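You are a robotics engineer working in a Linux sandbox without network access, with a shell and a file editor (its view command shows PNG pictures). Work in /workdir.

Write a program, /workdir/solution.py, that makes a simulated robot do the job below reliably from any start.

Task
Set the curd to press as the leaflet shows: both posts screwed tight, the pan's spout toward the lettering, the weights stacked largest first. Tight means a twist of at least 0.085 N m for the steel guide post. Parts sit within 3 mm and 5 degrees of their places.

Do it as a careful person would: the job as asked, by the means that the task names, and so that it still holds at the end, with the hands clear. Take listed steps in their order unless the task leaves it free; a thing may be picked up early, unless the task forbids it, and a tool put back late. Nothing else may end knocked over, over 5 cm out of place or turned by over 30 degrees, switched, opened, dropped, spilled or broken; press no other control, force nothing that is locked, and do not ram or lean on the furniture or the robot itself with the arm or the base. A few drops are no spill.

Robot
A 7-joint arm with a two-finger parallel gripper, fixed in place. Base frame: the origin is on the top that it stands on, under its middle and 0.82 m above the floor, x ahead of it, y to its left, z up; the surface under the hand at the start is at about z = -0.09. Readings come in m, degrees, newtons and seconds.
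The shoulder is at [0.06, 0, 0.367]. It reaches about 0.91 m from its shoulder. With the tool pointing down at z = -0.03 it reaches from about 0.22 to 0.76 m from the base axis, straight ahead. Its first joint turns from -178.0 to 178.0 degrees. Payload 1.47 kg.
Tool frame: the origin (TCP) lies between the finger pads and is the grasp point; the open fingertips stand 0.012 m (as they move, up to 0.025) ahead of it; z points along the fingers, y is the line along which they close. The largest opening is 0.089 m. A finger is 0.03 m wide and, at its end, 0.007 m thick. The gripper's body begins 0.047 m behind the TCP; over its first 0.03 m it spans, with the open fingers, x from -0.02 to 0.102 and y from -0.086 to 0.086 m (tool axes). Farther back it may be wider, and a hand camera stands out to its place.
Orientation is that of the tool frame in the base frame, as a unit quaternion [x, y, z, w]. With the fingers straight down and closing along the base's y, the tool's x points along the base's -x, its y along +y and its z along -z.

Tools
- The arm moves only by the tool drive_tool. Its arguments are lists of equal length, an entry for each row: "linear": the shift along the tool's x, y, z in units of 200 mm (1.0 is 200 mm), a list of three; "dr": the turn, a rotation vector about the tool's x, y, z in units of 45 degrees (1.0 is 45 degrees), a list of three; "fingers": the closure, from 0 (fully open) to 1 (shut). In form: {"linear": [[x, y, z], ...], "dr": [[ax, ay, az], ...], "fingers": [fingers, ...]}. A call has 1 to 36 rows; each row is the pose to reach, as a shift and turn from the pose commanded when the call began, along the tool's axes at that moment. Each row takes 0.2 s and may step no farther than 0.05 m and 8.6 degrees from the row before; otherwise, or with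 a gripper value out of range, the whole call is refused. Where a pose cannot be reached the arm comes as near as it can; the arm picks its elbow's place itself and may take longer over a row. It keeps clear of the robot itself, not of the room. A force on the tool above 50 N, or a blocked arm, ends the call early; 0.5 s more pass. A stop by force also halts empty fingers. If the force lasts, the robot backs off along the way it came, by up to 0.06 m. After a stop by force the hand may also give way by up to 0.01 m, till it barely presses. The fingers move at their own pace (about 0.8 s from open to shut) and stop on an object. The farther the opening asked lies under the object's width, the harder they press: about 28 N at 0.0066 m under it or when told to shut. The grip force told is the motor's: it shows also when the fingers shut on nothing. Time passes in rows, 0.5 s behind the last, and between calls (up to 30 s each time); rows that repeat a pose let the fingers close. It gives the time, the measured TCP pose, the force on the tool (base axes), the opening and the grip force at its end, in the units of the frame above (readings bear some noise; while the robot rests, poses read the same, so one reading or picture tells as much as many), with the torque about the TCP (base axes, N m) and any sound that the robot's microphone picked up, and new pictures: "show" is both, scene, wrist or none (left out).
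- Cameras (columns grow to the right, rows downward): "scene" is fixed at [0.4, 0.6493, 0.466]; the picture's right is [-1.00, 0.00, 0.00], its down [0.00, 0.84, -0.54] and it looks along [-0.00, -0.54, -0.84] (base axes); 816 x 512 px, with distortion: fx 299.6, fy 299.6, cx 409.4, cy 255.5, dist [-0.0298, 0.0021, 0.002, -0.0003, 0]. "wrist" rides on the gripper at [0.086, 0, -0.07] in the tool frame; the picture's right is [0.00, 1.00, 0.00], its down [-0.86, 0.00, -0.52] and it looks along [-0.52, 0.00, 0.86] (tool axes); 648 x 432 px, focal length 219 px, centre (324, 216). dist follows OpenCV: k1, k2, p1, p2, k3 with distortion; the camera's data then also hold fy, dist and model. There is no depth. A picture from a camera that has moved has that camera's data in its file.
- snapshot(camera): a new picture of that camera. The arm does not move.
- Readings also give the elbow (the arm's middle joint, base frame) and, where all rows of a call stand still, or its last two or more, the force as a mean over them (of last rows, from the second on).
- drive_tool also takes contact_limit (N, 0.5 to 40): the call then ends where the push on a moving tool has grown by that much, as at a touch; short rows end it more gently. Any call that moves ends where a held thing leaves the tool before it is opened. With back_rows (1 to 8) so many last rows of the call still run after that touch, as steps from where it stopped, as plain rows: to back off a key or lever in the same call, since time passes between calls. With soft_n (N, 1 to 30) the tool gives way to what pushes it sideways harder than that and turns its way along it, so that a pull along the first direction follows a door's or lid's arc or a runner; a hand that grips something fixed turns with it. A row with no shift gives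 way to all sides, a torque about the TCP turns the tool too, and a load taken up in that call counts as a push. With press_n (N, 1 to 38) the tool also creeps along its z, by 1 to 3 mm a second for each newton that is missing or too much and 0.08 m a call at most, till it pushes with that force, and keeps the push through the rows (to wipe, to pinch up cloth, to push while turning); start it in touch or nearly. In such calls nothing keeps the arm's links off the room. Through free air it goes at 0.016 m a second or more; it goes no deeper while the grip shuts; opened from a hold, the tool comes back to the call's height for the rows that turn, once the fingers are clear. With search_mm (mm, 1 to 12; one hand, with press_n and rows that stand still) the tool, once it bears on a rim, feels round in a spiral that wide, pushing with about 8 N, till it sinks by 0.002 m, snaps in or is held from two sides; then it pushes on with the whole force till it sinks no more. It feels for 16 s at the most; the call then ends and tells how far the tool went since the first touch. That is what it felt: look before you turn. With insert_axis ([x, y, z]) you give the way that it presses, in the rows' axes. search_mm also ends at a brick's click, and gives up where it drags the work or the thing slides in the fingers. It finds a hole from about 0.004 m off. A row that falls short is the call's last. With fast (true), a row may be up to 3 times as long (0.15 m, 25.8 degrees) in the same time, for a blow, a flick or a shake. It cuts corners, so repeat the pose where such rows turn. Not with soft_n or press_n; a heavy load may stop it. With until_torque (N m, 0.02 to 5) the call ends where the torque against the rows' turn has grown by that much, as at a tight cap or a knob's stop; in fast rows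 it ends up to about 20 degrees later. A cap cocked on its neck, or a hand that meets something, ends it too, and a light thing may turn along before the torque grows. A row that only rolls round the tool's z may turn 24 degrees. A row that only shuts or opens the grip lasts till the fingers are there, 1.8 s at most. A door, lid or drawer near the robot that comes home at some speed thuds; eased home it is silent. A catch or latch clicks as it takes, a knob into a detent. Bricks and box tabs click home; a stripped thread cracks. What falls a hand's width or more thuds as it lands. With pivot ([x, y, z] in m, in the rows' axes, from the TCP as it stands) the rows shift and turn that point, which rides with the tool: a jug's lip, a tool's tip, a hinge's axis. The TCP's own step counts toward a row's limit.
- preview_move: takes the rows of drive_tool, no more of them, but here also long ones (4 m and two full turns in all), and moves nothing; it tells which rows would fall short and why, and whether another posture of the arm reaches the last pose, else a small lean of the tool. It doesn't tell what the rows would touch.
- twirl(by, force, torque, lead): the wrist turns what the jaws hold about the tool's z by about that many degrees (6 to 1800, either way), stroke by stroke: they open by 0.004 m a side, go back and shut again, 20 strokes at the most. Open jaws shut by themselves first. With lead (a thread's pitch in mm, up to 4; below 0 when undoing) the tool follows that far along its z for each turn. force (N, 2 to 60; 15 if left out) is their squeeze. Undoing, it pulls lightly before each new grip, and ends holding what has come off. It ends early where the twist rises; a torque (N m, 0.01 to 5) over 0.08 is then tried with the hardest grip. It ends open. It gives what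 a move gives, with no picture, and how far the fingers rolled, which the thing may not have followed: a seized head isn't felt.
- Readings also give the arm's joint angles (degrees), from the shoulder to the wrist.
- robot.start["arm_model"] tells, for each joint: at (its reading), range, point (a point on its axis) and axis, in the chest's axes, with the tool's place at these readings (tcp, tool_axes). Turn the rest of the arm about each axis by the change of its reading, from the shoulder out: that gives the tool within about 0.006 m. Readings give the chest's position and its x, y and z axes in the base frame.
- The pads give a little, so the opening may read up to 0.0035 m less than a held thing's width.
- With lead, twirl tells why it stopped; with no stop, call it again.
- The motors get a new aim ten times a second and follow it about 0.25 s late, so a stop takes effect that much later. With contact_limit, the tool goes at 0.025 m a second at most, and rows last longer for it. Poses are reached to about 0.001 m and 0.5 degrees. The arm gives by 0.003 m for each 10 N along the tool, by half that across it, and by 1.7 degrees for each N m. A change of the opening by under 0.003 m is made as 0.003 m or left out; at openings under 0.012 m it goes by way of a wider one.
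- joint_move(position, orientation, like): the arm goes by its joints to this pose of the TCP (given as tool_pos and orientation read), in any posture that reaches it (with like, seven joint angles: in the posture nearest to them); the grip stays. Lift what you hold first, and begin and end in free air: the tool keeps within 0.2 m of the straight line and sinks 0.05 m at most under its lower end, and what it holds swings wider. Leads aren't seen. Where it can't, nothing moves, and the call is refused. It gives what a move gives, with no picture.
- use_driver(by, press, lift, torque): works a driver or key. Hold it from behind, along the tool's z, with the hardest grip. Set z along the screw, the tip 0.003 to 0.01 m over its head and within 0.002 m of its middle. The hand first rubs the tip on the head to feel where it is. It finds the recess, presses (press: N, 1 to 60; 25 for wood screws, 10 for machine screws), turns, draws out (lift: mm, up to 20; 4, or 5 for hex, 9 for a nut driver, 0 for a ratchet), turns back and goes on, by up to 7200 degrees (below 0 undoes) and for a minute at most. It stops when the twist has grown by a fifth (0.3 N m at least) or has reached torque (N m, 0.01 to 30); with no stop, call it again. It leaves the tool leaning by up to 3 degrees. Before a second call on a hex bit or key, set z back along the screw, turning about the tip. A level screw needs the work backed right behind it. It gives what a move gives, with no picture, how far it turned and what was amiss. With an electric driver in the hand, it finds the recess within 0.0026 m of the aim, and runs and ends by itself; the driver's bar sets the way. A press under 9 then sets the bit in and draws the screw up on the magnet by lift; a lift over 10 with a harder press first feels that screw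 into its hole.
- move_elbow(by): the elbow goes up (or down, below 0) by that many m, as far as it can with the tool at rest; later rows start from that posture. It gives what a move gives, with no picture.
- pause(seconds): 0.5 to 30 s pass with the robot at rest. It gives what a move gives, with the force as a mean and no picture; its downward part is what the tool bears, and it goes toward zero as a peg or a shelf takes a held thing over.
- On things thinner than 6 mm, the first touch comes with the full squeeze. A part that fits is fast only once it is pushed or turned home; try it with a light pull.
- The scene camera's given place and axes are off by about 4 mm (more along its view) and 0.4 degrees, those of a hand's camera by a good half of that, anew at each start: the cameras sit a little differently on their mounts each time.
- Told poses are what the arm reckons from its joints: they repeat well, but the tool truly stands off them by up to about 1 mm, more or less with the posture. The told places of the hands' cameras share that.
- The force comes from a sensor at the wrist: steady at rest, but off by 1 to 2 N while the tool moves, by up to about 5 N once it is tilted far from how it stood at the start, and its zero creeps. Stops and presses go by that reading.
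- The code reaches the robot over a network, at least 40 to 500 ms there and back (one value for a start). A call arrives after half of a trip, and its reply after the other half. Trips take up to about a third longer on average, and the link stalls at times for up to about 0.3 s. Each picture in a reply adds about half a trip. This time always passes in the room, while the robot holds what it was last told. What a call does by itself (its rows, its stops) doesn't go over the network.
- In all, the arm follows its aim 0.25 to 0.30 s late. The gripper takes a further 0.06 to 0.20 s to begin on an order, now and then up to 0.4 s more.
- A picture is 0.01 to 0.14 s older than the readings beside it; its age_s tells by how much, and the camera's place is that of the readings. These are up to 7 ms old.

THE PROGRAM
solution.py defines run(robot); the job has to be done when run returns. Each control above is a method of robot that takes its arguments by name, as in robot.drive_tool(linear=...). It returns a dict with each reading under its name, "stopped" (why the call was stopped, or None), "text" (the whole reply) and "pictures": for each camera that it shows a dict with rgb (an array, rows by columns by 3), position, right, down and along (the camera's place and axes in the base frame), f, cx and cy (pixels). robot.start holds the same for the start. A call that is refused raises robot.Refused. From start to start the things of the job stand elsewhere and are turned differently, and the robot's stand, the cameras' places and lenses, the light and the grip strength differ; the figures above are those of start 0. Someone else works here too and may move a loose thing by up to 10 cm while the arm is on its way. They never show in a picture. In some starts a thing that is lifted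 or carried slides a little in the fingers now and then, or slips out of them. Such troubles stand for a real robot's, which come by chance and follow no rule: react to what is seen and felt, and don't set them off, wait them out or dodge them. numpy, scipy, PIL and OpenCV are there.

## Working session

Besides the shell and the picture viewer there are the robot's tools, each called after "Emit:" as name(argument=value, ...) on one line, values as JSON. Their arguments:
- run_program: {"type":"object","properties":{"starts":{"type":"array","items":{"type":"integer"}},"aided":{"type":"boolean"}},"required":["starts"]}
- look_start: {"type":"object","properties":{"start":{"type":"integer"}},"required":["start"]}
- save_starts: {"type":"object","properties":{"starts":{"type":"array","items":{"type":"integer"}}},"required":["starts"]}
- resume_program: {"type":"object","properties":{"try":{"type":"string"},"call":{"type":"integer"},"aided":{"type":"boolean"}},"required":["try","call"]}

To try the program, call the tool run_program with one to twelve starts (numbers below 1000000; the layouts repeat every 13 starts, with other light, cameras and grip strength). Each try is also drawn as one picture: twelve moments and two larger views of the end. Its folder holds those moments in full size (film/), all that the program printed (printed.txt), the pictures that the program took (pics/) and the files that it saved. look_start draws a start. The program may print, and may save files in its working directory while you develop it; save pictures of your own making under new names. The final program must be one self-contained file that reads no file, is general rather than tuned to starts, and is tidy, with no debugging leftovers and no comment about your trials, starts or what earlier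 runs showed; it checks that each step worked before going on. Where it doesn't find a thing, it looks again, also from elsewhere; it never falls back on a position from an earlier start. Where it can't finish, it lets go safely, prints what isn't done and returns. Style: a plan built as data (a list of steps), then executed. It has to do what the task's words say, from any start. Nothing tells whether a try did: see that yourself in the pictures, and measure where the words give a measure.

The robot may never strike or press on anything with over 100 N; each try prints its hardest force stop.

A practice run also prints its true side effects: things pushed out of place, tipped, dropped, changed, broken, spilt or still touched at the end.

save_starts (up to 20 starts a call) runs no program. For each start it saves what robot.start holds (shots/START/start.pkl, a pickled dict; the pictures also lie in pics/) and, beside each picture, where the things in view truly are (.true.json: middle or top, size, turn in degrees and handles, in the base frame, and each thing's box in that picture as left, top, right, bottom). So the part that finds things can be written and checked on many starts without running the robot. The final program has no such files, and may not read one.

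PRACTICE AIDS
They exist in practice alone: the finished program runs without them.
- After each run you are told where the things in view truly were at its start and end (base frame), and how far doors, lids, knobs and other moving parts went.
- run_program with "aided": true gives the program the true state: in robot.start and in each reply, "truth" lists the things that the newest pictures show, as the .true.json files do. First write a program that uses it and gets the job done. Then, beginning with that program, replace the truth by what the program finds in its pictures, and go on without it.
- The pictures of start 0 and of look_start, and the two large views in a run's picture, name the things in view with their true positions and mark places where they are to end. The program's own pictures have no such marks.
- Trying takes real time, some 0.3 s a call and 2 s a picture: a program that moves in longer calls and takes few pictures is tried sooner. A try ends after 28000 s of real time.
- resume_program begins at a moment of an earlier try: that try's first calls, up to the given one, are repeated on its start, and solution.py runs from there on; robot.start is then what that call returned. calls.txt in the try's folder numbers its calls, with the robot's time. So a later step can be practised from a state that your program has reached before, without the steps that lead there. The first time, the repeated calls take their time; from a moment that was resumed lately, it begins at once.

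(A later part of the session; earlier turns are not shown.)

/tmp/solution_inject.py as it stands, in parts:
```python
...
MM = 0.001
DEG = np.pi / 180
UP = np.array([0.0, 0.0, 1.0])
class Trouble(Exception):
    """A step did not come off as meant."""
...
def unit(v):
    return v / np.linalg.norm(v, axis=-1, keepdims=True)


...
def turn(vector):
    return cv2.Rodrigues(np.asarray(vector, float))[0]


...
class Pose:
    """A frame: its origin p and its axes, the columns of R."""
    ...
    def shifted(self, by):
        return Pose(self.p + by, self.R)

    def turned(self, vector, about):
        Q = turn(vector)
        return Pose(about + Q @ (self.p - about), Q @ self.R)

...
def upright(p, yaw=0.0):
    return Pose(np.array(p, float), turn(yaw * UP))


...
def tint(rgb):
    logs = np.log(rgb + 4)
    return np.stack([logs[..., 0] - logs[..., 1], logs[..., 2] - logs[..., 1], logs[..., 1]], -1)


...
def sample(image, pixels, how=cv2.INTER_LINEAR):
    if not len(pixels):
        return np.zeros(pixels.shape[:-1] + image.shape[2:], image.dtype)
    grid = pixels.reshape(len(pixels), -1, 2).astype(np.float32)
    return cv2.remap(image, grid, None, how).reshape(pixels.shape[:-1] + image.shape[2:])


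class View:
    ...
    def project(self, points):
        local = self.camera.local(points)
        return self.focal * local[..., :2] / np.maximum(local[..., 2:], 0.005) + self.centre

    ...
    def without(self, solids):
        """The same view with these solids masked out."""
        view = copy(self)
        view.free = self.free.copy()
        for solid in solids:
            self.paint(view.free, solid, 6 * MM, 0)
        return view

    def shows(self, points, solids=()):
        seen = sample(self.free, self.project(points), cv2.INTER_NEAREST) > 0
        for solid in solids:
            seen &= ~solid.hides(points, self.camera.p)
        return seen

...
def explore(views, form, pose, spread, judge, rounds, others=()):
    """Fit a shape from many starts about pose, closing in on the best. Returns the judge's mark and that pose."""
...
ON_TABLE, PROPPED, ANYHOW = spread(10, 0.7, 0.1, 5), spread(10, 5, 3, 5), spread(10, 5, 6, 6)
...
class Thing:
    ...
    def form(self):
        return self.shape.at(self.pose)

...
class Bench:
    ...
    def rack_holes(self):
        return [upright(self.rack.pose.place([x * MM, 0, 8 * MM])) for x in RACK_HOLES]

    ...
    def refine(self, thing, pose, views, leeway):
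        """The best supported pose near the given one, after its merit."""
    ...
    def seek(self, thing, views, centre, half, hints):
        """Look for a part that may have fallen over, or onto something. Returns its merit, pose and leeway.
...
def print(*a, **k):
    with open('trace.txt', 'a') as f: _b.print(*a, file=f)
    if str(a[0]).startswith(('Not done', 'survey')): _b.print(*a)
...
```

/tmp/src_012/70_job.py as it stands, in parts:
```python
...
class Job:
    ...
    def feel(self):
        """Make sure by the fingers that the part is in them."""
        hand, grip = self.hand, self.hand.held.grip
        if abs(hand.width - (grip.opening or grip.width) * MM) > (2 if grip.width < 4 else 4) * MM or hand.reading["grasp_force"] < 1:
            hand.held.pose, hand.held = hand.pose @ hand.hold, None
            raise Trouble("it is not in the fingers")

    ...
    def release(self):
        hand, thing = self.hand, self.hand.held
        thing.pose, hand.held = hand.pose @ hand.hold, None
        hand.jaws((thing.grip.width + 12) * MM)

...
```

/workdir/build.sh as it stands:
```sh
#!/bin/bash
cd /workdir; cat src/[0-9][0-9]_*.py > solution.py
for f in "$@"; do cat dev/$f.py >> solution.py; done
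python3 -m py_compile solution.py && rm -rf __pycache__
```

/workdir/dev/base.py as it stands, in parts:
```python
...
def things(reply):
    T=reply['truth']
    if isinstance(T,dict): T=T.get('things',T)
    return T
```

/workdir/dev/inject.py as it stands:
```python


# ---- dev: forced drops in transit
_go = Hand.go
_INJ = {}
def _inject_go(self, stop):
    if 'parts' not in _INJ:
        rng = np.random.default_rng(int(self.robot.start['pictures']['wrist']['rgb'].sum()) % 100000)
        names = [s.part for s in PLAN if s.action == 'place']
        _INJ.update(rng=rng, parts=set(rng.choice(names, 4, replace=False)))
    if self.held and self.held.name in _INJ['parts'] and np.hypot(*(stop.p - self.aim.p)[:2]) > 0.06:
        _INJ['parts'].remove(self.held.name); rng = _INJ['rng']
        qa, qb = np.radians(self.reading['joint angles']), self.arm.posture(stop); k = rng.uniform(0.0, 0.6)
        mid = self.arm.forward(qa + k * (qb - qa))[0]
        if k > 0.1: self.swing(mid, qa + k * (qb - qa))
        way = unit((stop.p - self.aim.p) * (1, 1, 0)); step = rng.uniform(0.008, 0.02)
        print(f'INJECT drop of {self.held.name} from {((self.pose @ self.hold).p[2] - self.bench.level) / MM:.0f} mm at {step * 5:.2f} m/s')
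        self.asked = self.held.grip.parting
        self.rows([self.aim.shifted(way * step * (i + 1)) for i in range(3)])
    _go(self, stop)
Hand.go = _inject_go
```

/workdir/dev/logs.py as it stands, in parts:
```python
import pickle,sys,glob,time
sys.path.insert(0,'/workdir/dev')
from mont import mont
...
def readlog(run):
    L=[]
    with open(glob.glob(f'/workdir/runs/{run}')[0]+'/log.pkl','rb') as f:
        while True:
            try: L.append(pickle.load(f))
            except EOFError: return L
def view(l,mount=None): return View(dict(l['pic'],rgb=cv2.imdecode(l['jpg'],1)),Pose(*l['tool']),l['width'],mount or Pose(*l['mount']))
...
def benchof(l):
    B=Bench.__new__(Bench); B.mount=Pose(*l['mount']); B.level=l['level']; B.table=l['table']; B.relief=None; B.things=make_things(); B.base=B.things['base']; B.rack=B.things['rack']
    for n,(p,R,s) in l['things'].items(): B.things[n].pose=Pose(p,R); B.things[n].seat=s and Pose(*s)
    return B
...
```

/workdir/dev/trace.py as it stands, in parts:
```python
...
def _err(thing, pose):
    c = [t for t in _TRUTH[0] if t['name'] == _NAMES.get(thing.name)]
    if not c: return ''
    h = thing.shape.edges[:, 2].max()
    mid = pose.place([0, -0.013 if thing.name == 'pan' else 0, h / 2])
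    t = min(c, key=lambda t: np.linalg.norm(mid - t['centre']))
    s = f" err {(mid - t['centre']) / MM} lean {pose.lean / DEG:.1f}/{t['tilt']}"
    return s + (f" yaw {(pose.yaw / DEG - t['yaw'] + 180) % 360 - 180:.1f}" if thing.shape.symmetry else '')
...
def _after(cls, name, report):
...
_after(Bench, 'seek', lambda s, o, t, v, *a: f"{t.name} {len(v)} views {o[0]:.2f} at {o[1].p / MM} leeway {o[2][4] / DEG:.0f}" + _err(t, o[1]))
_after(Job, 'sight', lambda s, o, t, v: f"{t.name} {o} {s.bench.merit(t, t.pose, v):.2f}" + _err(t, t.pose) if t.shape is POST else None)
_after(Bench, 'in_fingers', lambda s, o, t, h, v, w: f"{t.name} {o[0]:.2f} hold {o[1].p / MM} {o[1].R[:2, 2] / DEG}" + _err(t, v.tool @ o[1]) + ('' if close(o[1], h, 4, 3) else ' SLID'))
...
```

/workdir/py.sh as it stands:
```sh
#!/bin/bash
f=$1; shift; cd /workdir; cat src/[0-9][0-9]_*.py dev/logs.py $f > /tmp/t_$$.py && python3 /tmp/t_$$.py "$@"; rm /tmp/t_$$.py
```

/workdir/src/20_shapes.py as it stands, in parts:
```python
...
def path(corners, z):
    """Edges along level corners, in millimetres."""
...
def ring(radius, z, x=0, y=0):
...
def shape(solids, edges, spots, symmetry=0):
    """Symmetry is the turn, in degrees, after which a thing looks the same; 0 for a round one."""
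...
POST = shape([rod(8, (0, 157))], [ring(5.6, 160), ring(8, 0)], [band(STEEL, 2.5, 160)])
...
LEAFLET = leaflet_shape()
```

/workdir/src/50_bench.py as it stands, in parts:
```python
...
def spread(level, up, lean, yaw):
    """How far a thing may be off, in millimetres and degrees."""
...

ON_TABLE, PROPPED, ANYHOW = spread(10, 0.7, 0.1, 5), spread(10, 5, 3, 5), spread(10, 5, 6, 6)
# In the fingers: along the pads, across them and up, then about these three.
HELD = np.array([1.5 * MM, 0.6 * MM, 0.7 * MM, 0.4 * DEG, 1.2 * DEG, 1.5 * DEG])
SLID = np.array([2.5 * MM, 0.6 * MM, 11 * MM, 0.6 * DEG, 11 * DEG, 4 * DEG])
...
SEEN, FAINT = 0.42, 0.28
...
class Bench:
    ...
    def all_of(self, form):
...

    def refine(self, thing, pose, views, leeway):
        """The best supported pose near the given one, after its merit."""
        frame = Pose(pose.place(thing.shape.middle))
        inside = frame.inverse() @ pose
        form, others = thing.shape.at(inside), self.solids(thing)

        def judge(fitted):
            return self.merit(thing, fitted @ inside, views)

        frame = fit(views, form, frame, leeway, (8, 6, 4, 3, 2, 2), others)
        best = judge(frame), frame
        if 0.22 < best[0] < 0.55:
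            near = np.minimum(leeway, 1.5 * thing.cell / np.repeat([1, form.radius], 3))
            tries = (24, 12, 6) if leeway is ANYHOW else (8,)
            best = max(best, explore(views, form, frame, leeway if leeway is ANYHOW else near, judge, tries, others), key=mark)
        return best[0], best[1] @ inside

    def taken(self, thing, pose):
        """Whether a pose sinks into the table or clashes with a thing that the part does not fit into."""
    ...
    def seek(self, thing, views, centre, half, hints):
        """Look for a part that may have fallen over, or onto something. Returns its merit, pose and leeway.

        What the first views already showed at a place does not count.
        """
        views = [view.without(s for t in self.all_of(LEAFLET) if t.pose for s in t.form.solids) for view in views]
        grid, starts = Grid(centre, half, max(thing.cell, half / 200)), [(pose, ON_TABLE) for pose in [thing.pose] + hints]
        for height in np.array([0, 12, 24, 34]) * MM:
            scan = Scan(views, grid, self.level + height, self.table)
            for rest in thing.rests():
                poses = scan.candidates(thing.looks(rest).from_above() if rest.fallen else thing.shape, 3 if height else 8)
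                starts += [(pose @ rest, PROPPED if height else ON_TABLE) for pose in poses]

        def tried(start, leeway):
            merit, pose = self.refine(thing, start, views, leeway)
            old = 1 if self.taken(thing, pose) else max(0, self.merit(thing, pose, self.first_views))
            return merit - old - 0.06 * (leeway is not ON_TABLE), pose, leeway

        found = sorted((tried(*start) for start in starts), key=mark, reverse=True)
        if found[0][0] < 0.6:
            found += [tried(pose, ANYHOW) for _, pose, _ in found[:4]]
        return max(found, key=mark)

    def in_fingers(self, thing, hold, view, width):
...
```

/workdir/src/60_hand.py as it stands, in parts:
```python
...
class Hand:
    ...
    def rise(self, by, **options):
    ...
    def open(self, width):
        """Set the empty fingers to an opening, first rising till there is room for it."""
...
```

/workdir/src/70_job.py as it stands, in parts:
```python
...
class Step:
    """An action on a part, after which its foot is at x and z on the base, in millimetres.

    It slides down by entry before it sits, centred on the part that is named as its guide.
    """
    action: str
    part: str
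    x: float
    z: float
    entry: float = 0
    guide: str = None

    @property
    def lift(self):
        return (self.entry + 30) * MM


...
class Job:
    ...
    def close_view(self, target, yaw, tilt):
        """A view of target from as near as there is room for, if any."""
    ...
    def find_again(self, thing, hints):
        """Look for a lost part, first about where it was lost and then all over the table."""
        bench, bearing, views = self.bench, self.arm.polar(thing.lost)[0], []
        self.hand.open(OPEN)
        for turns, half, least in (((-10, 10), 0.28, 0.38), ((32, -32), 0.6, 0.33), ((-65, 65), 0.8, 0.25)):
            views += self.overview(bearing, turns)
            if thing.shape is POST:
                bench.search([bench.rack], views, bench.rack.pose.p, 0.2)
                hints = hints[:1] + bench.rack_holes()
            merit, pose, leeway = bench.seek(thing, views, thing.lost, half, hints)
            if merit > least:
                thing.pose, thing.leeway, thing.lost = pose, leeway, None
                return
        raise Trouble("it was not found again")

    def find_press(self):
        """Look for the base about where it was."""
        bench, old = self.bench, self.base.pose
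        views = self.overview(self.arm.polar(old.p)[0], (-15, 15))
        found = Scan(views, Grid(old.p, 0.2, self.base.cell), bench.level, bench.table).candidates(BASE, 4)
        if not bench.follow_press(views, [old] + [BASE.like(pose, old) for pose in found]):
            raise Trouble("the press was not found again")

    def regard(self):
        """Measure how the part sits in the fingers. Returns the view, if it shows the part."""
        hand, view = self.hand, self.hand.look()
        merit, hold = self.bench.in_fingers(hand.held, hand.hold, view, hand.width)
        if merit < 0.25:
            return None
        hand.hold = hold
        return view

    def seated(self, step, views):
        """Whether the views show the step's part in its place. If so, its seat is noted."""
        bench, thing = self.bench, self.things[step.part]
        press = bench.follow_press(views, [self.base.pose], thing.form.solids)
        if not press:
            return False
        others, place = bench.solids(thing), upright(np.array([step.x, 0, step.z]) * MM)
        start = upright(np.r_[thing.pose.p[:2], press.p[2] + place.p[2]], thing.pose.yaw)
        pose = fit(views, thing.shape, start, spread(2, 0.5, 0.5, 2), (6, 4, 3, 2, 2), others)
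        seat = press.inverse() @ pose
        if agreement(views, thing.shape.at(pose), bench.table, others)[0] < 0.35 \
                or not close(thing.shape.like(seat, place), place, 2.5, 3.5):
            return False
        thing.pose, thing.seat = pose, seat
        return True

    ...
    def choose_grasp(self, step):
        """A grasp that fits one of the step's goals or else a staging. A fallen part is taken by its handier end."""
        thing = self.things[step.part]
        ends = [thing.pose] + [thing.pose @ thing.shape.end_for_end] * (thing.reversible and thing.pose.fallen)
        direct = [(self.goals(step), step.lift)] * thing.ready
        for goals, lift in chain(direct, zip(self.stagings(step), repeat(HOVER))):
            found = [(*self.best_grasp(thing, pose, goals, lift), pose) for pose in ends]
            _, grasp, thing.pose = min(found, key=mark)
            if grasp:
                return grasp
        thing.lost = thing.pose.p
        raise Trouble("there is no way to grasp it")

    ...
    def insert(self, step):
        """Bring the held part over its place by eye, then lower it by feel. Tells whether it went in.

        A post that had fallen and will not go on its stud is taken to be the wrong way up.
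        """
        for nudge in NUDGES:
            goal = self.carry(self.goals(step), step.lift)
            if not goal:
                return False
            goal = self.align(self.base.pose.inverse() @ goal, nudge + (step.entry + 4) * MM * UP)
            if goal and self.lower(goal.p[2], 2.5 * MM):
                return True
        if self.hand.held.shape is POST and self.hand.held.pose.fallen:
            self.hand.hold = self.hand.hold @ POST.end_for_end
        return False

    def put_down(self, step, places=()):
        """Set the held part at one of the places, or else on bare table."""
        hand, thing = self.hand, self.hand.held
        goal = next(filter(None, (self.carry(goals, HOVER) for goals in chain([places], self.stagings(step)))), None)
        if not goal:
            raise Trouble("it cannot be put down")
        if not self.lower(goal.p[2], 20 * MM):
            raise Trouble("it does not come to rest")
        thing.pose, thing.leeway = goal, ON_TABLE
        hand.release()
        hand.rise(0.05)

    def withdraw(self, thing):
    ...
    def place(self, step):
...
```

```bash
cd /workdir && cat > dev/t_post.py <<'EOF'
CASES=[('013_start28',18),('014_start29',18),('014_start36',18),('015_start29',18),('015_start31',18),('015_start36',18),('024_start59',17),('024_start59',71),('024_start62',18),('024_start66',28)]
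def case(run,i):
    L=readlog(run); first=[j for j,l in enumerate(L) if 'overview' in l['where']][:6]
    k=[j for j,l in enumerate(L) if 'reach_for' in l['where']][0]; m=Pose(*L[k]['mount']); B0=benchof(L[k])
    B=benchof(L[i]); B.first_views=[view(L[j],m).without(s for t in B0.things.values() if t.grip for s in t.form.solids) for j in first]
    name=(list(L[i].get('lost',{})) or ['first post'])[0]; th=B.things[name]; th.lost=L[i].get('lost',{}).get(name,L[i-1]['tool'][0])
    T=[t for j in range(i,i+4) for t in L[j]['truth'] if 'post' in t['name'] and t['tilt']>20][-1]
    return B,th,[view(L[j]) for j in range(i,i+4)],T
def show(tag,e,P,T): print('  ',tag,'%.2f'%e,'err',((P.place([0,0,.08])-T['centre'])/MM).round(0),'lean %.0f/%s'%(P.lean/DEG,T['tilt']),flush=True)
if __name__=='__main__':
  for run,i in CASES:
    B,th,V,T=case(run,i); t0=time.time()
    e,P,lw=B.seek(th,V,th.lost,0.28,B.rack_holes()); print(run,i,'h',round((T['centre'][2]-B.level)/MM),'%.0fs'%(time.time()-t0)); show('seek',e,P,T)
    if P.fallen and 'more' in sys.argv:
        mid=P.place([0,0,.08]); ax=unit(P.R[:,2]*(1,1,0)); side=np.cross(ax,UP); out=[]; t0=time.time()
        for along in np.arange(-48,49,16)*MM:
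            for tip in (-12,0,12):
                S=P.turned(tip*DEG*side,mid).shifted(along*ax+abs(np.sin(tip*DEG))*0.06*UP)
                out.append(B.refine(th,S,V,PROPPED))
        out.sort(key=mark,reverse=True); show('more %.0fs'%(time.time()-t0),*out[0],T)
EOF
./py.sh dev/t_post.py more
```

```text
013_start28 18 h 8 10s
   seek 0.17 err [-550.  219.  104.] lean 2/90
014_start29 18 h 34 12s
   seek 0.45 err [0. 2. 4.] lean 89/90
   more 7s 0.45 err [-0.  1. 14.] lean 79/90
014_start36 18 h 8 17s
   seek 0.43 err [-14.  -3.   0.] lean 90/90
   more 8s 0.49 err [-2.  3. -3.] lean 90/90
015_start29 18 h 8 18s
   seek 0.42 err [-2.  3.  1.] lean 90/90
   more 8s 0.61 err [-2.  0. -2.] lean 89/90
015_start31 18 h 8 11s
   seek 0.35 err [-16. -10.   1.] lean 90/90
   more 5s 0.47 err [-4. -2. -6.] lean 89/90
015_start36 18 h 7 8s
   seek 0.63 err [-0.  1.  1.] lean 90/90
   more 7s 0.59 err [ 1. -0. -3.] lean 88/90
024_start59 17 h 33 6s
   seek 0.41 err [-2. -2. 12.] lean 88/90
   more 6s 0.47 err [-3. -2. 13.] lean 88/90
024_start59 71 h 8 7s
   seek 0.62 err [  86. -280.   97.] lean 1/90
024_start62 18 h 7 12s
   seek 0.54 err [ 1. -2.  1.] lean 90/90
   more 7s 0.58 err [ 1. -1. -5.] lean 90/90
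024_start66 28 h 21 13s
   seek 0.46 err [-16.  29. -12.] lean 90/79
   more 7s 0.52 err [-1.  1. -9.] lean 90/79
```

```bash
cd /workdir && cat > /tmp/e4.py <<'EOF'
import sys; sys.path.insert(0,'/workdir/dev'); from ed import sub
sub('50_bench.py','''ON_TABLE, PROPPED, ANYHOW = spread(10, 0.7, 0.1, 5), spread(10, 5, 3, 5), spread(10, 5, 6, 6)
''','''ON_TABLE, PROPPED, ANYHOW = spread(10, 0.7, 0.1, 5), spread(10, 5, 3, 5), spread(10, 5, 6, 6)
LENGTHWISE = ANYHOW * (1.8, 0.4, 1.2, 1, 1, 0.5)
''')
sub('50_bench.py','''        """The best supported pose near the given one, after its merit."""
        frame = Pose(pose.place(thing.shape.middle))
''','''        """The best supported pose near the given one, after its merit. The leeway's x is the way the part leans."""
        frame = upright(pose.place(thing.shape.middle), np.arctan2(pose.R[1, 2], pose.R[0, 2]))
''')
sub('50_bench.py','''        if 0.22 < best[0] < 0.55:
            near = np.minimum(leeway, 1.5 * thing.cell / np.repeat([1, form.radius], 3))
            tries = (24, 12, 6) if leeway is ANYHOW else (8,)
            best = max(best, explore(views, form, frame, leeway if leeway is ANYHOW else near, judge, tries, others), key=mark)
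        return best[0], best[1] @ inside
''','''        if rounds:
            best = max(best, explore(views, form, frame, leeway, judge, rounds, others), key=mark)
        elif 0.22 < best[0] < 0.55:
            near = np.minimum(leeway, 1.5 * thing.cell / np.repeat([1, form.radius], 3))
            best = max(best, explore(views, form, frame, near, judge, (8,), others), key=mark)
        return best[0], best[1] @ inside

    def hollow(self, views, pose):
        """Above 0 where the views show a dark hole in the foot of a post at pose, below 0 where they show none."""
        points, solids = pose.place(ring(1.5, -0.5)[:, :3]), self.solids()
        shades = np.concatenate([tint(sample(v.image, v.project(points[v.shows(points, solids)])))[:, 2] for v in views])
        return self.table[2] - 1.1 - shades.min() if len(shades) else 0
''')
sub('50_bench.py','''    def refine(self, thing, pose, views, leeway):''','''    def refine(self, thing, pose, views, leeway, rounds=()):''')
sub('50_bench.py','''        views = [view.without(s for t in self.all_of(LEAFLET) if t.pose for s in t.form.solids) for view in views]
''','''        misleading = [t for t in self.all_of(LEAFLET) + self.all_of(thing.shape) if t.pose and t is not thing]
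        views = [view.without(s for t in misleading for s in t.form.solids) for view in views]
''')
sub('50_bench.py','''        def tried(start, leeway):
            merit, pose = self.refine(thing, start, views, leeway)
            old = 1 if self.taken(thing, pose) else max(0, self.merit(thing, pose, self.first_views))
            return merit - old - 0.06 * (leeway is not ON_TABLE), pose, leeway

        found = sorted((tried(*start) for start in starts), key=mark, reverse=True)
        if found[0][0] < 0.6:
            found += [tried(pose, ANYHOW) for _, pose, _ in found[:4]]
        return max(found, key=mark)
''','''        def tried(start, leeway, rounds=()):
            merit, pose = self.refine(thing, start, views, leeway, rounds)
            old = 1 if self.taken(thing, pose) else max(0, self.merit(thing, pose, self.first_views))
            return merit - old - 0.06 * (leeway is not ON_TABLE), pose, leeway

        found = sorted((tried(*start) for start in starts), key=mark, reverse=True)
        if found[0][0] < 0.6:
            found += [tried(pose, ANYHOW, (24, 12, 6)) for _, pose, _ in found[:4]]
        return max(found, key=mark)
''')
sub('70_job.py','''            if merit > least:
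                thing.pose, thing.leeway, thing.lost = pose, leeway, None
                return
        raise Trouble("it was not found again")
''','''            if merit > least:
                thing.pose, lost, thing.lost = pose, thing.lost, None
                if leeway is ON_TABLE and not pose.fallen or self.inspect(thing, views):
                    return
                thing.lost = lost
        raise Trouble("it was not found again")

    def inspect(self, thing, views):
        """Measure a part that lies or leans from beyond both its ends, and find a post's foot by its hole.

        Tells whether the part is there.
        """
        near = []
        for end in thing.shape.ends(thing.pose):
            outward = np.arctan2(-end.R[1, 2], -end.R[0, 2])
            near += next(filter(None, (self.close_view(end.p, outward + a * DEG, 0) for a in (35, -35, 0, 60, -60))), [])
        leeway = LENGTHWISE if thing.shape is POST else ANYHOW
        merit, thing.pose = self.bench.refine(thing, thing.pose, near + views[-4:], leeway, (60, 24, 10))
        if thing.shape is POST and thing.pose.fallen:
            thing.pose = max(POST.ends(thing.pose), key=lambda end: self.bench.hollow(near or views, end))
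        return merit > FAINT
''')
sub('20_shapes.py','''    @property
    def end_for_end(self):
        return Pose(2 * self.middle, turn([np.pi, 0, 0]))
''','''    def ends(self, pose):
        """A pose, and the same turned end for end."""
        return [pose, pose @ Pose(2 * self.middle, turn([np.pi, 0, 0]))]
''')
sub('70_job.py','''        ends = [thing.pose] + [thing.pose @ thing.shape.end_for_end] * (thing.reversible and thing.pose.fallen)
''','''        ends = thing.shape.ends(thing.pose) if thing.reversible and thing.pose.fallen else [thing.pose]
''')
sub('70_job.py','''        """Bring the held part over its place by eye, then lower it by feel. Tells whether it went in.

        A post that had fallen and will not go on its stud is taken to be the wrong way up.
        """
''','''        """Bring the held part over its place by eye, then lower it by feel. Tells whether it went in."""
''')
sub('70_job.py','''        if self.hand.held.shape is POST and self.hand.held.pose.fallen:
            self.hand.hold = self.hand.hold @ POST.end_for_end
        return False
''','''        return False
''')
sub('70_job.py','''        thing.pose, thing.leeway = goal, ON_TABLE
        hand.release()
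        hand.rise(0.05)
''','''        thing.pose, thing.lost = goal, goal.p if goal.fallen else None
        hand.release()
        hand.rise(0.05)
''')
EOF
python3 /tmp/e4.py; grep -n "leeway" src/*.py | cut -c1-170
```

```text
src/50_bench.py:93:    leeway: np.ndarray = field(default_factory=ON_TABLE.copy)
src/50_bench.py:132:              Thing("curd", CURD, Grip(51, 26, 14, lowest=9, opening=45), toppled=90, reversible=True, leeway=spread(10, 2, 4, 1)),
src/50_bench.py:139:    things += [Thing(name, POST, Grip(16, 134, 17, spare=(88, 68, 108, 48, 138, 22)), toppled=90, leeway=spread(3, 0.2, 0.5, 1))
src/50_bench.py:141:    things += [Thing(name, LEAFLET, cell=5 * MM, leeway=spread(10, 2, 1, 5)) for name in ("leaflet", "other leaflet")]
src/50_bench.py:179:    def refine(self, thing, pose, views, leeway, rounds=()):
src/50_bench.py:180:        """The best supported pose near the given one, after its merit. The leeway's x is the way the part leans."""
src/50_bench.py:188:        frame = fit(views, form, frame, leeway, (8, 6, 4, 3, 2, 2), others)
src/50_bench.py:191:            best = max(best, explore(views, form, frame, leeway, judge, rounds, others), key=mark)
src/50_bench.py:193:            near = np.minimum(leeway, 1.5 * thing.cell / np.repeat([1, form.radius], 3))
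src/50_bench.py:223:                fits[thing.shape] = [self.refine(thing, pose, views, thing.leeway) for pose in starts + [thing.pose] if pose]
src/50_bench.py:233:        """Look for a part that may have fallen over, or onto something. Returns its merit, pose and leeway.
src/50_bench.py:246:        def tried(start, leeway, rounds=()):
src/50_bench.py:247:            merit, pose = self.refine(thing, start, views, leeway, rounds)
src/50_bench.py:249:            return merit - old - 0.06 * (leeway is not ON_TABLE), pose, leeway
src/50_bench.py:274:        for leeway, enough in ((SLID, 0.7), (SWUNG, 0.45)):
src/50_bench.py:276:                slid = explore([view], form, pads @ Pose(-0.011 * UP), leeway, judge, (90, 30, 12))
src/70_job.py:151:            part.pose = fit(views, part.shape, part.pose, part.leeway, (3, 2, 2), self.bench.solids(part))
src/70_job.py:158:        merit, pose = self.bench.refine(thing, thing.pose, views, thing.leeway)
src/70_job.py:172:            merit, pose, leeway = bench.seek(thing, views, thing.lost, half, hints)
src/70_job.py:175:                if leeway is ON_TABLE and not pose.fallen or self.inspect(thing, views):
src/70_job.py:189:        leeway = LENGTHWISE if thing.shape is POST else ANYHOW
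src/70_job.py:190:        merit, thing.pose = self.bench.refine(thing, thing.pose, near + views[-4:], leeway, (60, 24, 10))
```

```bash
cd /workdir && sed -i "s/_INJ.update(rng=rng, parts=set(rng.choice(names, 4, replace=False)))/_INJ.update(rng=rng, parts=set(rng.choice(names, min(4, len(names)), replace=False)))/" dev/inject.py && printf '\ndel PLAN[4:]\n' > dev/posts.py && python3 - <<'EOF'
p='/workdir/dev/trace.py'; s=open(p).read()
s=s.replace("_after(Job, 'sight',","_after(Job, 'inspect', lambda s, o, t, v: f\"{t.name} {o}\" + _err(t, t.pose))\n_after(Bench, 'hollow', lambda s, o, v, p: f'{o:.2f} ({len(v)} views)')\n_after(Job, 'sight',")
open(p,'w').write(s)
EOF
./build.sh trace inject posts
```

```text
(no output)
```

Emit:
run_program(starts=[59,62,66,70,74,75,76,77], aided=true)

```text
start 59: the program ran to its end; ended at 755 s after 260 calls; force stops 0; side effects: none; picture: runs/026_start59/film.png
truly, at the start (base frame, m): cheese press base middle [0.468, 0.303, -0.07], turned 134.0 degrees; blue whey pan middle [0.674, 0.199, -0.079], turned -51.0 degrees; wrapped curd middle [0.412, 0.574, -0.064], turned 163.0 degrees; perforated cheese hoop middle [0.725, 0.366, -0.055], turned -155.0 degrees; wooden follower middle [0.555, 0.543, -0.062], turned -122.0 degrees; pressing bar middle [0.763, 0.132, -0.04], turned -125.0 degrees; large iron weight middle [0.152, 0.461, -0.076], turned -1.0 degrees; medium iron weight middle [0.226, 0.603, -0.079], turned -50.0 degrees; small iron weight middle [0.632, 0.315, -0.079], turned -7.0 degrees; steel guide post middle [0.295, 0.46, -0.002], turned 137.0 degrees; steel guide post middle [0.251, 0.501, -0.002], turned 137.0 degrees; drilled post rest middle [0.273, 0.481, -0.072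], turned 137.0 degrees; leaflet middle [0.326, 0.182, 0.043], turned 134.0 degrees
truly, at the end (base frame, m): cheese press base middle [0.468, 0.303, -0.07], turned 133.0 degrees; blue whey pan middle [0.674, 0.199, -0.079], turned -51.0 degrees; wrapped curd middle [0.416, 0.576, -0.064], turned 163.0 degrees; perforated cheese hoop middle [0.725, 0.366, -0.055], turned -155.0 degrees; wooden follower middle [0.555, 0.543, -0.062], turned -122.0 degrees; pressing bar middle [0.763, 0.132, -0.04], turned -125.0 degrees; large iron weight middle [0.152, 0.461, -0.076], turned -1.0 degrees; medium iron weight middle [0.226, 0.603, -0.079], turned -50.0 degrees; small iron weight middle [0.632, 0.315, -0.079], turned -7.0 degrees; steel guide post middle [0.526, 0.241, 0.017], turned 78.0 degrees; steel guide post middle [0.409, 0.364, 0.017], turned 61.0 degrees; leaflet middle [0.326, 0.182, 0.043], turned 134.0 degrees; drilled post rest middle [0.272, 0.48, -0.072], turned 137.0 degrees; curd stand middle [0.453, 0.587, -0.087], turned 128.0 degrees

start 62: the program ran to its end; ended at 1074 s after 243 calls; force stops 0; side effects: cp post0 on the floor; picture: runs/026_start62/film.png
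truly, at the start (base frame, m): cheese press base middle [0.516, 0.288, -0.07], turned 134.0 degrees; blue whey pan middle [0.713, 0.185, -0.079], turned 106.0 degrees; wrapped curd middle [0.267, 0.562, -0.07], turned 39.0 degrees; perforated cheese hoop middle [0.671, 0.447, -0.055], turned -159.0 degrees; wooden follower middle [0.351, 0.373, -0.062], turned -118.0 degrees; pressing bar middle [0.643, 0.034, -0.04], turned 141.0 degrees; large iron weight middle [0.565, 0.494, -0.076], turned 46.0 degrees; medium iron weight middle [0.462, 0.605, -0.079], turned 117.0 degrees; small iron weight middle [0.746, 0.031, -0.079], turned -43.0 degrees; steel guide post middle [0.205, 0.4, -0.002], turned 166.0 degrees; steel guide post middle [0.147, 0.414, -0.002], turned 166.0 degrees; leaflet middle [0.298, 0.112, 0.043], turned 134.0 degrees; drilled post rest middle [0.176, 0.407, -0.072], turned 166.0 degrees; curd stand middle [0.416, 0.465, -0.087], turned 135.0 degrees
truly, at the end (base frame, m): cheese press base middle [0.516, 0.288, -0.07], turned 134.0 degrees; blue whey pan middle [0.713, 0.185, -0.079], turned 106.0 degrees; wrapped curd middle [0.267, 0.562, -0.07], turned 39.0 degrees; perforated cheese hoop middle [0.671, 0.447, -0.055], turned -159.0 degrees; wooden follower middle [0.351, 0.373, -0.062], turned -118.0 degrees; pressing bar middle [0.643, 0.034, -0.04], turned 141.0 degrees; large iron weight middle [0.565, 0.494, -0.076], turned 46.0 degrees; medium iron weight middle [0.462, 0.605, -0.079], turned 117.0 degrees; small iron weight middle [0.746, 0.031, -0.079], turned -43.0 degrees; steel guide post middle [0.147, 0.414, -0.002], turned 166.0 degrees; leaflet middle [0.298, 0.112, 0.043], turned 134.0 degrees
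Not done: place first post, tighten first post, place second post, tighten second post

start 66: the program ran to its end; ended at 446 s after 151 calls; force stops 0; side effects: none; picture: runs/026_start66/film.png
truly, at the start (base frame, m): cheese press base middle [0.524, 0.174, -0.07], turned 136.0 degrees; blue whey pan middle [0.771, 0.25, -0.079], turned 148.0 degrees; wrapped curd middle [0.48, 0.483, -0.07], turned -45.0 degrees; perforated cheese hoop middle [0.701, 0.374, -0.055], turned 77.0 degrees; wooden follower middle [0.708, 0.098, -0.062], turned 8.0 degrees; pressing bar middle [0.721, -0.059, -0.04], turned 128.0 degrees; large iron weight middle [0.208, 0.256, -0.076], turned 16.0 degrees; medium iron weight middle [0.426, 0.567, -0.079], turned -163.0 degrees; small iron weight middle [0.631, 0.27, -0.079], turned -115.0 degrees; steel guide post middle [0.341, 0.375, -0.002], turned 125.0 degrees; steel guide post middle [0.306, 0.424, -0.002], turned 125.0 degrees; drilled post rest middle [0.324, 0.399, -0.072], turned 125.0 degrees; leaflet middle [0.371, 0.031, 0.043], turned 137.0 degrees; curd stand middle [0.486, 0.395, -0.087], turned 135.0 degrees
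truly, at the end (base frame, m): cheese press base middle [0.523, 0.173, -0.07], turned 136.0 degrees; blue whey pan middle [0.771, 0.25, -0.079], turned 148.0 degrees; wrapped curd middle [0.48, 0.483, -0.07], turned -45.0 degrees; perforated cheese hoop middle [0.701, 0.374, -0.055], turned 77.0 degrees; wooden follower middle [0.708, 0.098, -0.062], turned 8.0 degrees; pressing bar middle [0.721, -0.059, -0.04], turned 128.0 degrees; large iron weight middle [0.208, 0.256, -0.076], turned 16.0 degrees; medium iron weight middle [0.426, 0.567, -0.079], turned -163.0 degrees; small iron weight middle [0.631, 0.27, -0.079], turned -115.0 degrees; steel guide post middle [0.585, 0.115, 0.017], turned 90.0 degrees; steel guide post middle [0.462, 0.232, 0.017], turned 91.0 degrees; leaflet middle [0.371, 0.031, 0.043], turned 137.0 degrees; curd stand middle [0.486, 0.395, -0.087], turned 135.0 degrees; drilled post rest middle [0.324, 0.399, -0.072], turned 125.0 degrees

start 70: the program ran to its end; ended at 229 s after 76 calls; force stops 0; side effects: none; picture: runs/026_start70/film.png
truly, at the start (base frame, m): cheese press base middle [0.465, 0.242, -0.07], turned 131.0 degrees; blue whey pan middle [0.789, 0.222, -0.079], turned 36.0 degrees; wrapped curd middle [0.413, 0.597, -0.07], turned -99.0 degrees; perforated cheese hoop middle [0.603, 0.385, -0.055], turned 122.0 degrees; wooden follower middle [0.533, 0.443, -0.062], turned -153.0 degrees; pressing bar middle [0.623, 0.063, -0.04], turned 133.0 degrees; large iron weight middle [0.329, 0.411, -0.076], turned 21.0 degrees; medium iron weight middle [0.234, 0.467, -0.079], turned 119.0 degrees; small iron weight middle [0.624, 0.164, -0.079], turned 131.0 degrees; steel guide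 post middle [0.161, 0.357, -0.002], turned 107.0 degrees; steel guide post middle [0.144, 0.414, -0.002], turned 107.0 degrees; leaflet middle [0.351, 0.09, 0.043], turned 135.0 degrees; curd stand middle [0.416, 0.465, -0.087], turned 135.0 degrees
truly, at the end (base frame, m): cheese press base middle [0.465, 0.242, -0.07], turned 131.0 degrees; blue whey pan middle [0.789, 0.222, -0.079], turned 36.0 degrees; wrapped curd middle [0.413, 0.597, -0.07], turned -99.0 degrees; perforated cheese hoop middle [0.603, 0.385, -0.055], turned 122.0 degrees; wooden follower middle [0.533, 0.443, -0.062], turned -153.0 degrees; pressing bar middle [0.623, 0.063, -0.04], turned 133.0 degrees; large iron weight middle [0.329, 0.411, -0.076], turned 21.0 degrees; medium iron weight middle [0.234, 0.467, -0.079], turned 119.0 degrees; small iron weight middle [0.624, 0.164, -0.079], turned 131.0 degrees; steel guide post middle [0.177, 0.348, 0.01], turned 83.0 degrees; steel guide post middle [0.144, 0.414, -0.002], turned 107.0 degrees; curd stand middle [0.416, 0.465, -0.087], turned 135.0 degrees; leaflet middle [0.351, 0.09, 0.043], turned 135.0 degrees
Not done: place first post, tighten first post, place second post, tighten second post

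start 74: the program ran to its end; ended at 625 s after 204 calls; force stops 0; side effects: none; picture: runs/026_start74/film.png
truly, at the start (base frame, m): cheese press base middle [0.487, 0.322, -0.07], turned 148.0 degrees; blue whey pan middle [0.658, 0.208, -0.079], turned 142.0 degrees; wrapped curd middle [0.445, 0.605, -0.07], turned -7.0 degrees; perforated cheese hoop middle [0.656, 0.378, -0.055], turned 149.0 degrees; wooden follower middle [0.604, 0.459, -0.062], turned -122.0 degrees; pressing bar middle [0.631, 0.065, -0.04], turned 135.0 degrees; large iron weight middle [0.318, 0.407, -0.076], turned 128.0 degrees; medium iron weight middle [0.129, 0.419, -0.079], turned 125.0 degrees; small iron weight middle [0.72, 0.129, -0.079], turned 140.0 degrees; steel guide post middle [0.281, 0.542, -0.002], turned 136.0 degrees; steel guide post middle [0.238, 0.584, -0.002], turned 136.0 degrees; leaflet middle [0.299, 0.21, 0.043], turned 135.0 degrees; curd stand middle [0.38, 0.501, -0.087], turned 135.0 degrees; drilled post rest middle [0.26, 0.563, -0.072], turned 136.0 degrees
truly, at the end (base frame, m): cheese press base middle [0.487, 0.322, -0.07], turned 148.0 degrees; blue whey pan middle [0.658, 0.208, -0.079], turned 142.0 degrees; wrapped curd middle [0.445, 0.605, -0.07], turned -7.0 degrees; perforated cheese hoop middle [0.656, 0.378, -0.055], turned 149.0 degrees; wooden follower middle [0.604, 0.459, -0.062], turned -122.0 degrees; pressing bar middle [0.631, 0.065, -0.04], turned 135.0 degrees; large iron weight middle [0.318, 0.407, -0.076], turned 128.0 degrees; medium iron weight middle [0.129, 0.419, -0.079], turned 125.0 degrees; small iron weight middle [0.72, 0.129, -0.079], turned 140.0 degrees; steel guide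 post middle [0.56, 0.277, 0.017], turned -19.0 degrees; steel guide post middle [0.415, 0.367, 0.017], turned 107.0 degrees; leaflet middle [0.299, 0.21, 0.043], turned 135.0 degrees; curd stand middle [0.38, 0.501, -0.087], turned 135.0 degrees; drilled post rest middle [0.26, 0.562, -0.072], turned 136.0 degrees

start 75: the program ran to its end; ended at 503 s after 154 calls; force stops 0; side effects: none; picture: runs/026_start75/film.png
truly, at the start (base frame, m): cheese press base middle [0.516, 0.288, -0.07], turned 134.0 degrees; blue whey pan middle [0.713, 0.185, -0.079], turned 106.0 degrees; wrapped curd middle [0.267, 0.562, -0.07], turned 39.0 degrees; perforated cheese hoop middle [0.671, 0.447, -0.055], turned -159.0 degrees; wooden follower middle [0.351, 0.373, -0.062], turned -118.0 degrees; pressing bar middle [0.643, 0.034, -0.04], turned 141.0 degrees; large iron weight middle [0.565, 0.494, -0.076], turned 46.0 degrees; medium iron weight middle [0.462, 0.605, -0.079], turned 117.0 degrees; small iron weight middle [0.746, 0.031, -0.079], turned -43.0 degrees; steel guide post middle [0.205, 0.4, -0.002], turned 166.0 degrees; steel guide post middle [0.147, 0.414, -0.002], turned 166.0 degrees; drilled post rest middle [0.176, 0.407, -0.072], turned 166.0 degrees; leaflet middle [0.298, 0.112, 0.043], turned 134.0 degrees; curd stand middle [0.416, 0.465, -0.087], turned 135.0 degrees
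truly, at the end (base frame, m): cheese press base middle [0.516, 0.288, -0.07], turned 134.0 degrees; blue whey pan middle [0.713, 0.185, -0.079], turned 106.0 degrees; wrapped curd middle [0.267, 0.562, -0.07], turned 39.0 degrees; perforated cheese hoop middle [0.671, 0.447, -0.055], turned -159.0 degrees; wooden follower middle [0.351, 0.373, -0.062], turned -118.0 degrees; large iron weight middle [0.565, 0.494, -0.076], turned 46.0 degrees; medium iron weight middle [0.462, 0.605, -0.079], turned 117.0 degrees; small iron weight middle [0.746, 0.031, -0.079], turned -43.0 degrees; steel guide post middle [0.576, 0.227, 0.017], turned 149.0 degrees; steel guide post middle [0.457, 0.349, 0.017], turned 155.0 degrees; curd stand middle [0.416, 0.465, -0.087], turned 135.0 degrees; leaflet middle [0.298, 0.112, 0.043], turned 134.0 degrees; drilled post rest middle [0.176, 0.407, -0.072], turned 166.0 degrees

start 76: the program ran to its end; ended at 1453 s after 609 calls; force stops 0; side effects: none; picture: runs/026_start76/film.png
truly, at the start (base frame, m): cheese press base middle [0.459, 0.246, -0.07], turned 157.0 degrees; blue whey pan middle [0.764, 0.33, -0.079], turned -141.0 degrees; wrapped curd middle [0.202, 0.476, -0.07], turned -136.0 degrees; perforated cheese hoop middle [0.61, 0.509, -0.055], turned -85.0 degrees; wooden follower middle [0.554, 0.431, -0.062], turned 64.0 degrees; pressing bar middle [0.641, 0.02, -0.04], turned 141.0 degrees; large iron weight middle [0.281, 0.33, -0.076], turned -130.0 degrees; medium iron weight middle [0.462, 0.581, -0.079], turned -37.0 degrees; small iron weight middle [0.768, 0.06, -0.079], turned -37.0 degrees; steel guide post middle [0.327, 0.523, -0.002], turned 165.0 degrees; steel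 guide post middle [0.269, 0.539, -0.002], turned 165.0 degrees; drilled post rest middle [0.298, 0.531, -0.072], turned 165.0 degrees; curd stand middle [0.416, 0.465, -0.087], turned 135.0 degrees; leaflet middle [0.295, 0.097, 0.043], turned 137.0 degrees
truly, at the end (base frame, m): cheese press base middle [0.459, 0.246, -0.07], turned 157.0 degrees; blue whey pan middle [0.764, 0.33, -0.079], turned -141.0 degrees; wrapped curd middle [0.202, 0.476, -0.07], turned -136.0 degrees; perforated cheese hoop middle [0.61, 0.509, -0.055], turned -85.0 degrees; wooden follower middle [0.558, 0.434, -0.062], turned 62.0 degrees; pressing bar middle [0.641, 0.02, -0.04], turned 141.0 degrees; large iron weight middle [0.281, 0.33, -0.076], turned -130.0 degrees; medium iron weight middle [0.464, 0.583, -0.079], turned -36.0 degrees; small iron weight middle [0.768, 0.06, -0.079], turned -37.0 degrees; steel guide post middle [0.537, 0.213, 0.017], turned 159.0 degrees; steel guide post middle [0.413, 0.436, -0.082], turned -69.0 degrees; leaflet middle [0.295, 0.097, 0.043], turned 137.0 degrees; curd stand middle [0.409, 0.49, -0.087], turned 142.0 degrees; drilled post rest middle [0.29, 0.537, -0.072], turned 163.0 degrees
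Not done: place second post, tighten second post

start 77: the program ran to its end; ended at 730 s after 146 calls; force stops 0; side effects: none; picture: runs/026_start77/film.png
truly, at the start (base frame, m): cheese press base middle [0.476, -0.026, 0.02], turned 145.0 degrees; blue whey pan middle [0.211, 0.028, 0.011], turned 144.0 degrees; wrapped curd middle [0.389, -0.343, 0.026], turned -173.0 degrees; perforated cheese hoop middle [0.238, -0.208, 0.035], turned -169.0 degrees; wooden follower middle [0.43, -0.17, 0.028], turned -71.0 degrees; pressing bar middle [0.345, 0.207, 0.05], turned -121.0 degrees; large iron weight middle [0.506, -0.402, 0.014], turned 36.0 degrees; medium iron weight middle [0.575, -0.166, 0.011], turned -118.0 degrees; small iron weight middle [0.262, 0.285, 0.011], turned 8.0 degrees; steel guide post middle [0.677, -0.205, 0.088], turned -27.0 degrees; steel guide post middle [0.731, -0.232, 0.088], turned -27.0 degrees; leaflet middle [0.641, 0.102, 0.133], turned -45.0 degrees
truly, at the end (base frame, m): cheese press base middle [0.476, -0.026, 0.02], turned 145.0 degrees; blue whey pan middle [0.211, 0.028, 0.011], turned 144.0 degrees; wrapped curd middle [0.389, -0.343, 0.026], turned -173.0 degrees; perforated cheese hoop middle [0.238, -0.208, 0.035], turned -169.0 degrees; wooden follower middle [0.43, -0.17, 0.028], turned -71.0 degrees; pressing bar middle [0.345, 0.207, 0.05], turned -121.0 degrees; large iron weight middle [0.506, -0.403, 0.014], turned 36.0 degrees; medium iron weight middle [0.575, -0.166, 0.011], turned -118.0 degrees; small iron weight middle [0.262, 0.285, 0.011], turned 8.0 degrees; steel guide post middle [0.677, -0.205, 0.088], turned -27.0 degrees; steel guide post middle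 [0.658, -0.335, 0.008], turned -172.0 degrees; curd stand middle [0.413, -0.309, 0.003], turned -56.0 degrees; drilled post rest middle [0.704, -0.219, 0.018], turned -27.0 degrees
Not done: place first post, tighten first post, place second post, tighten second post
```

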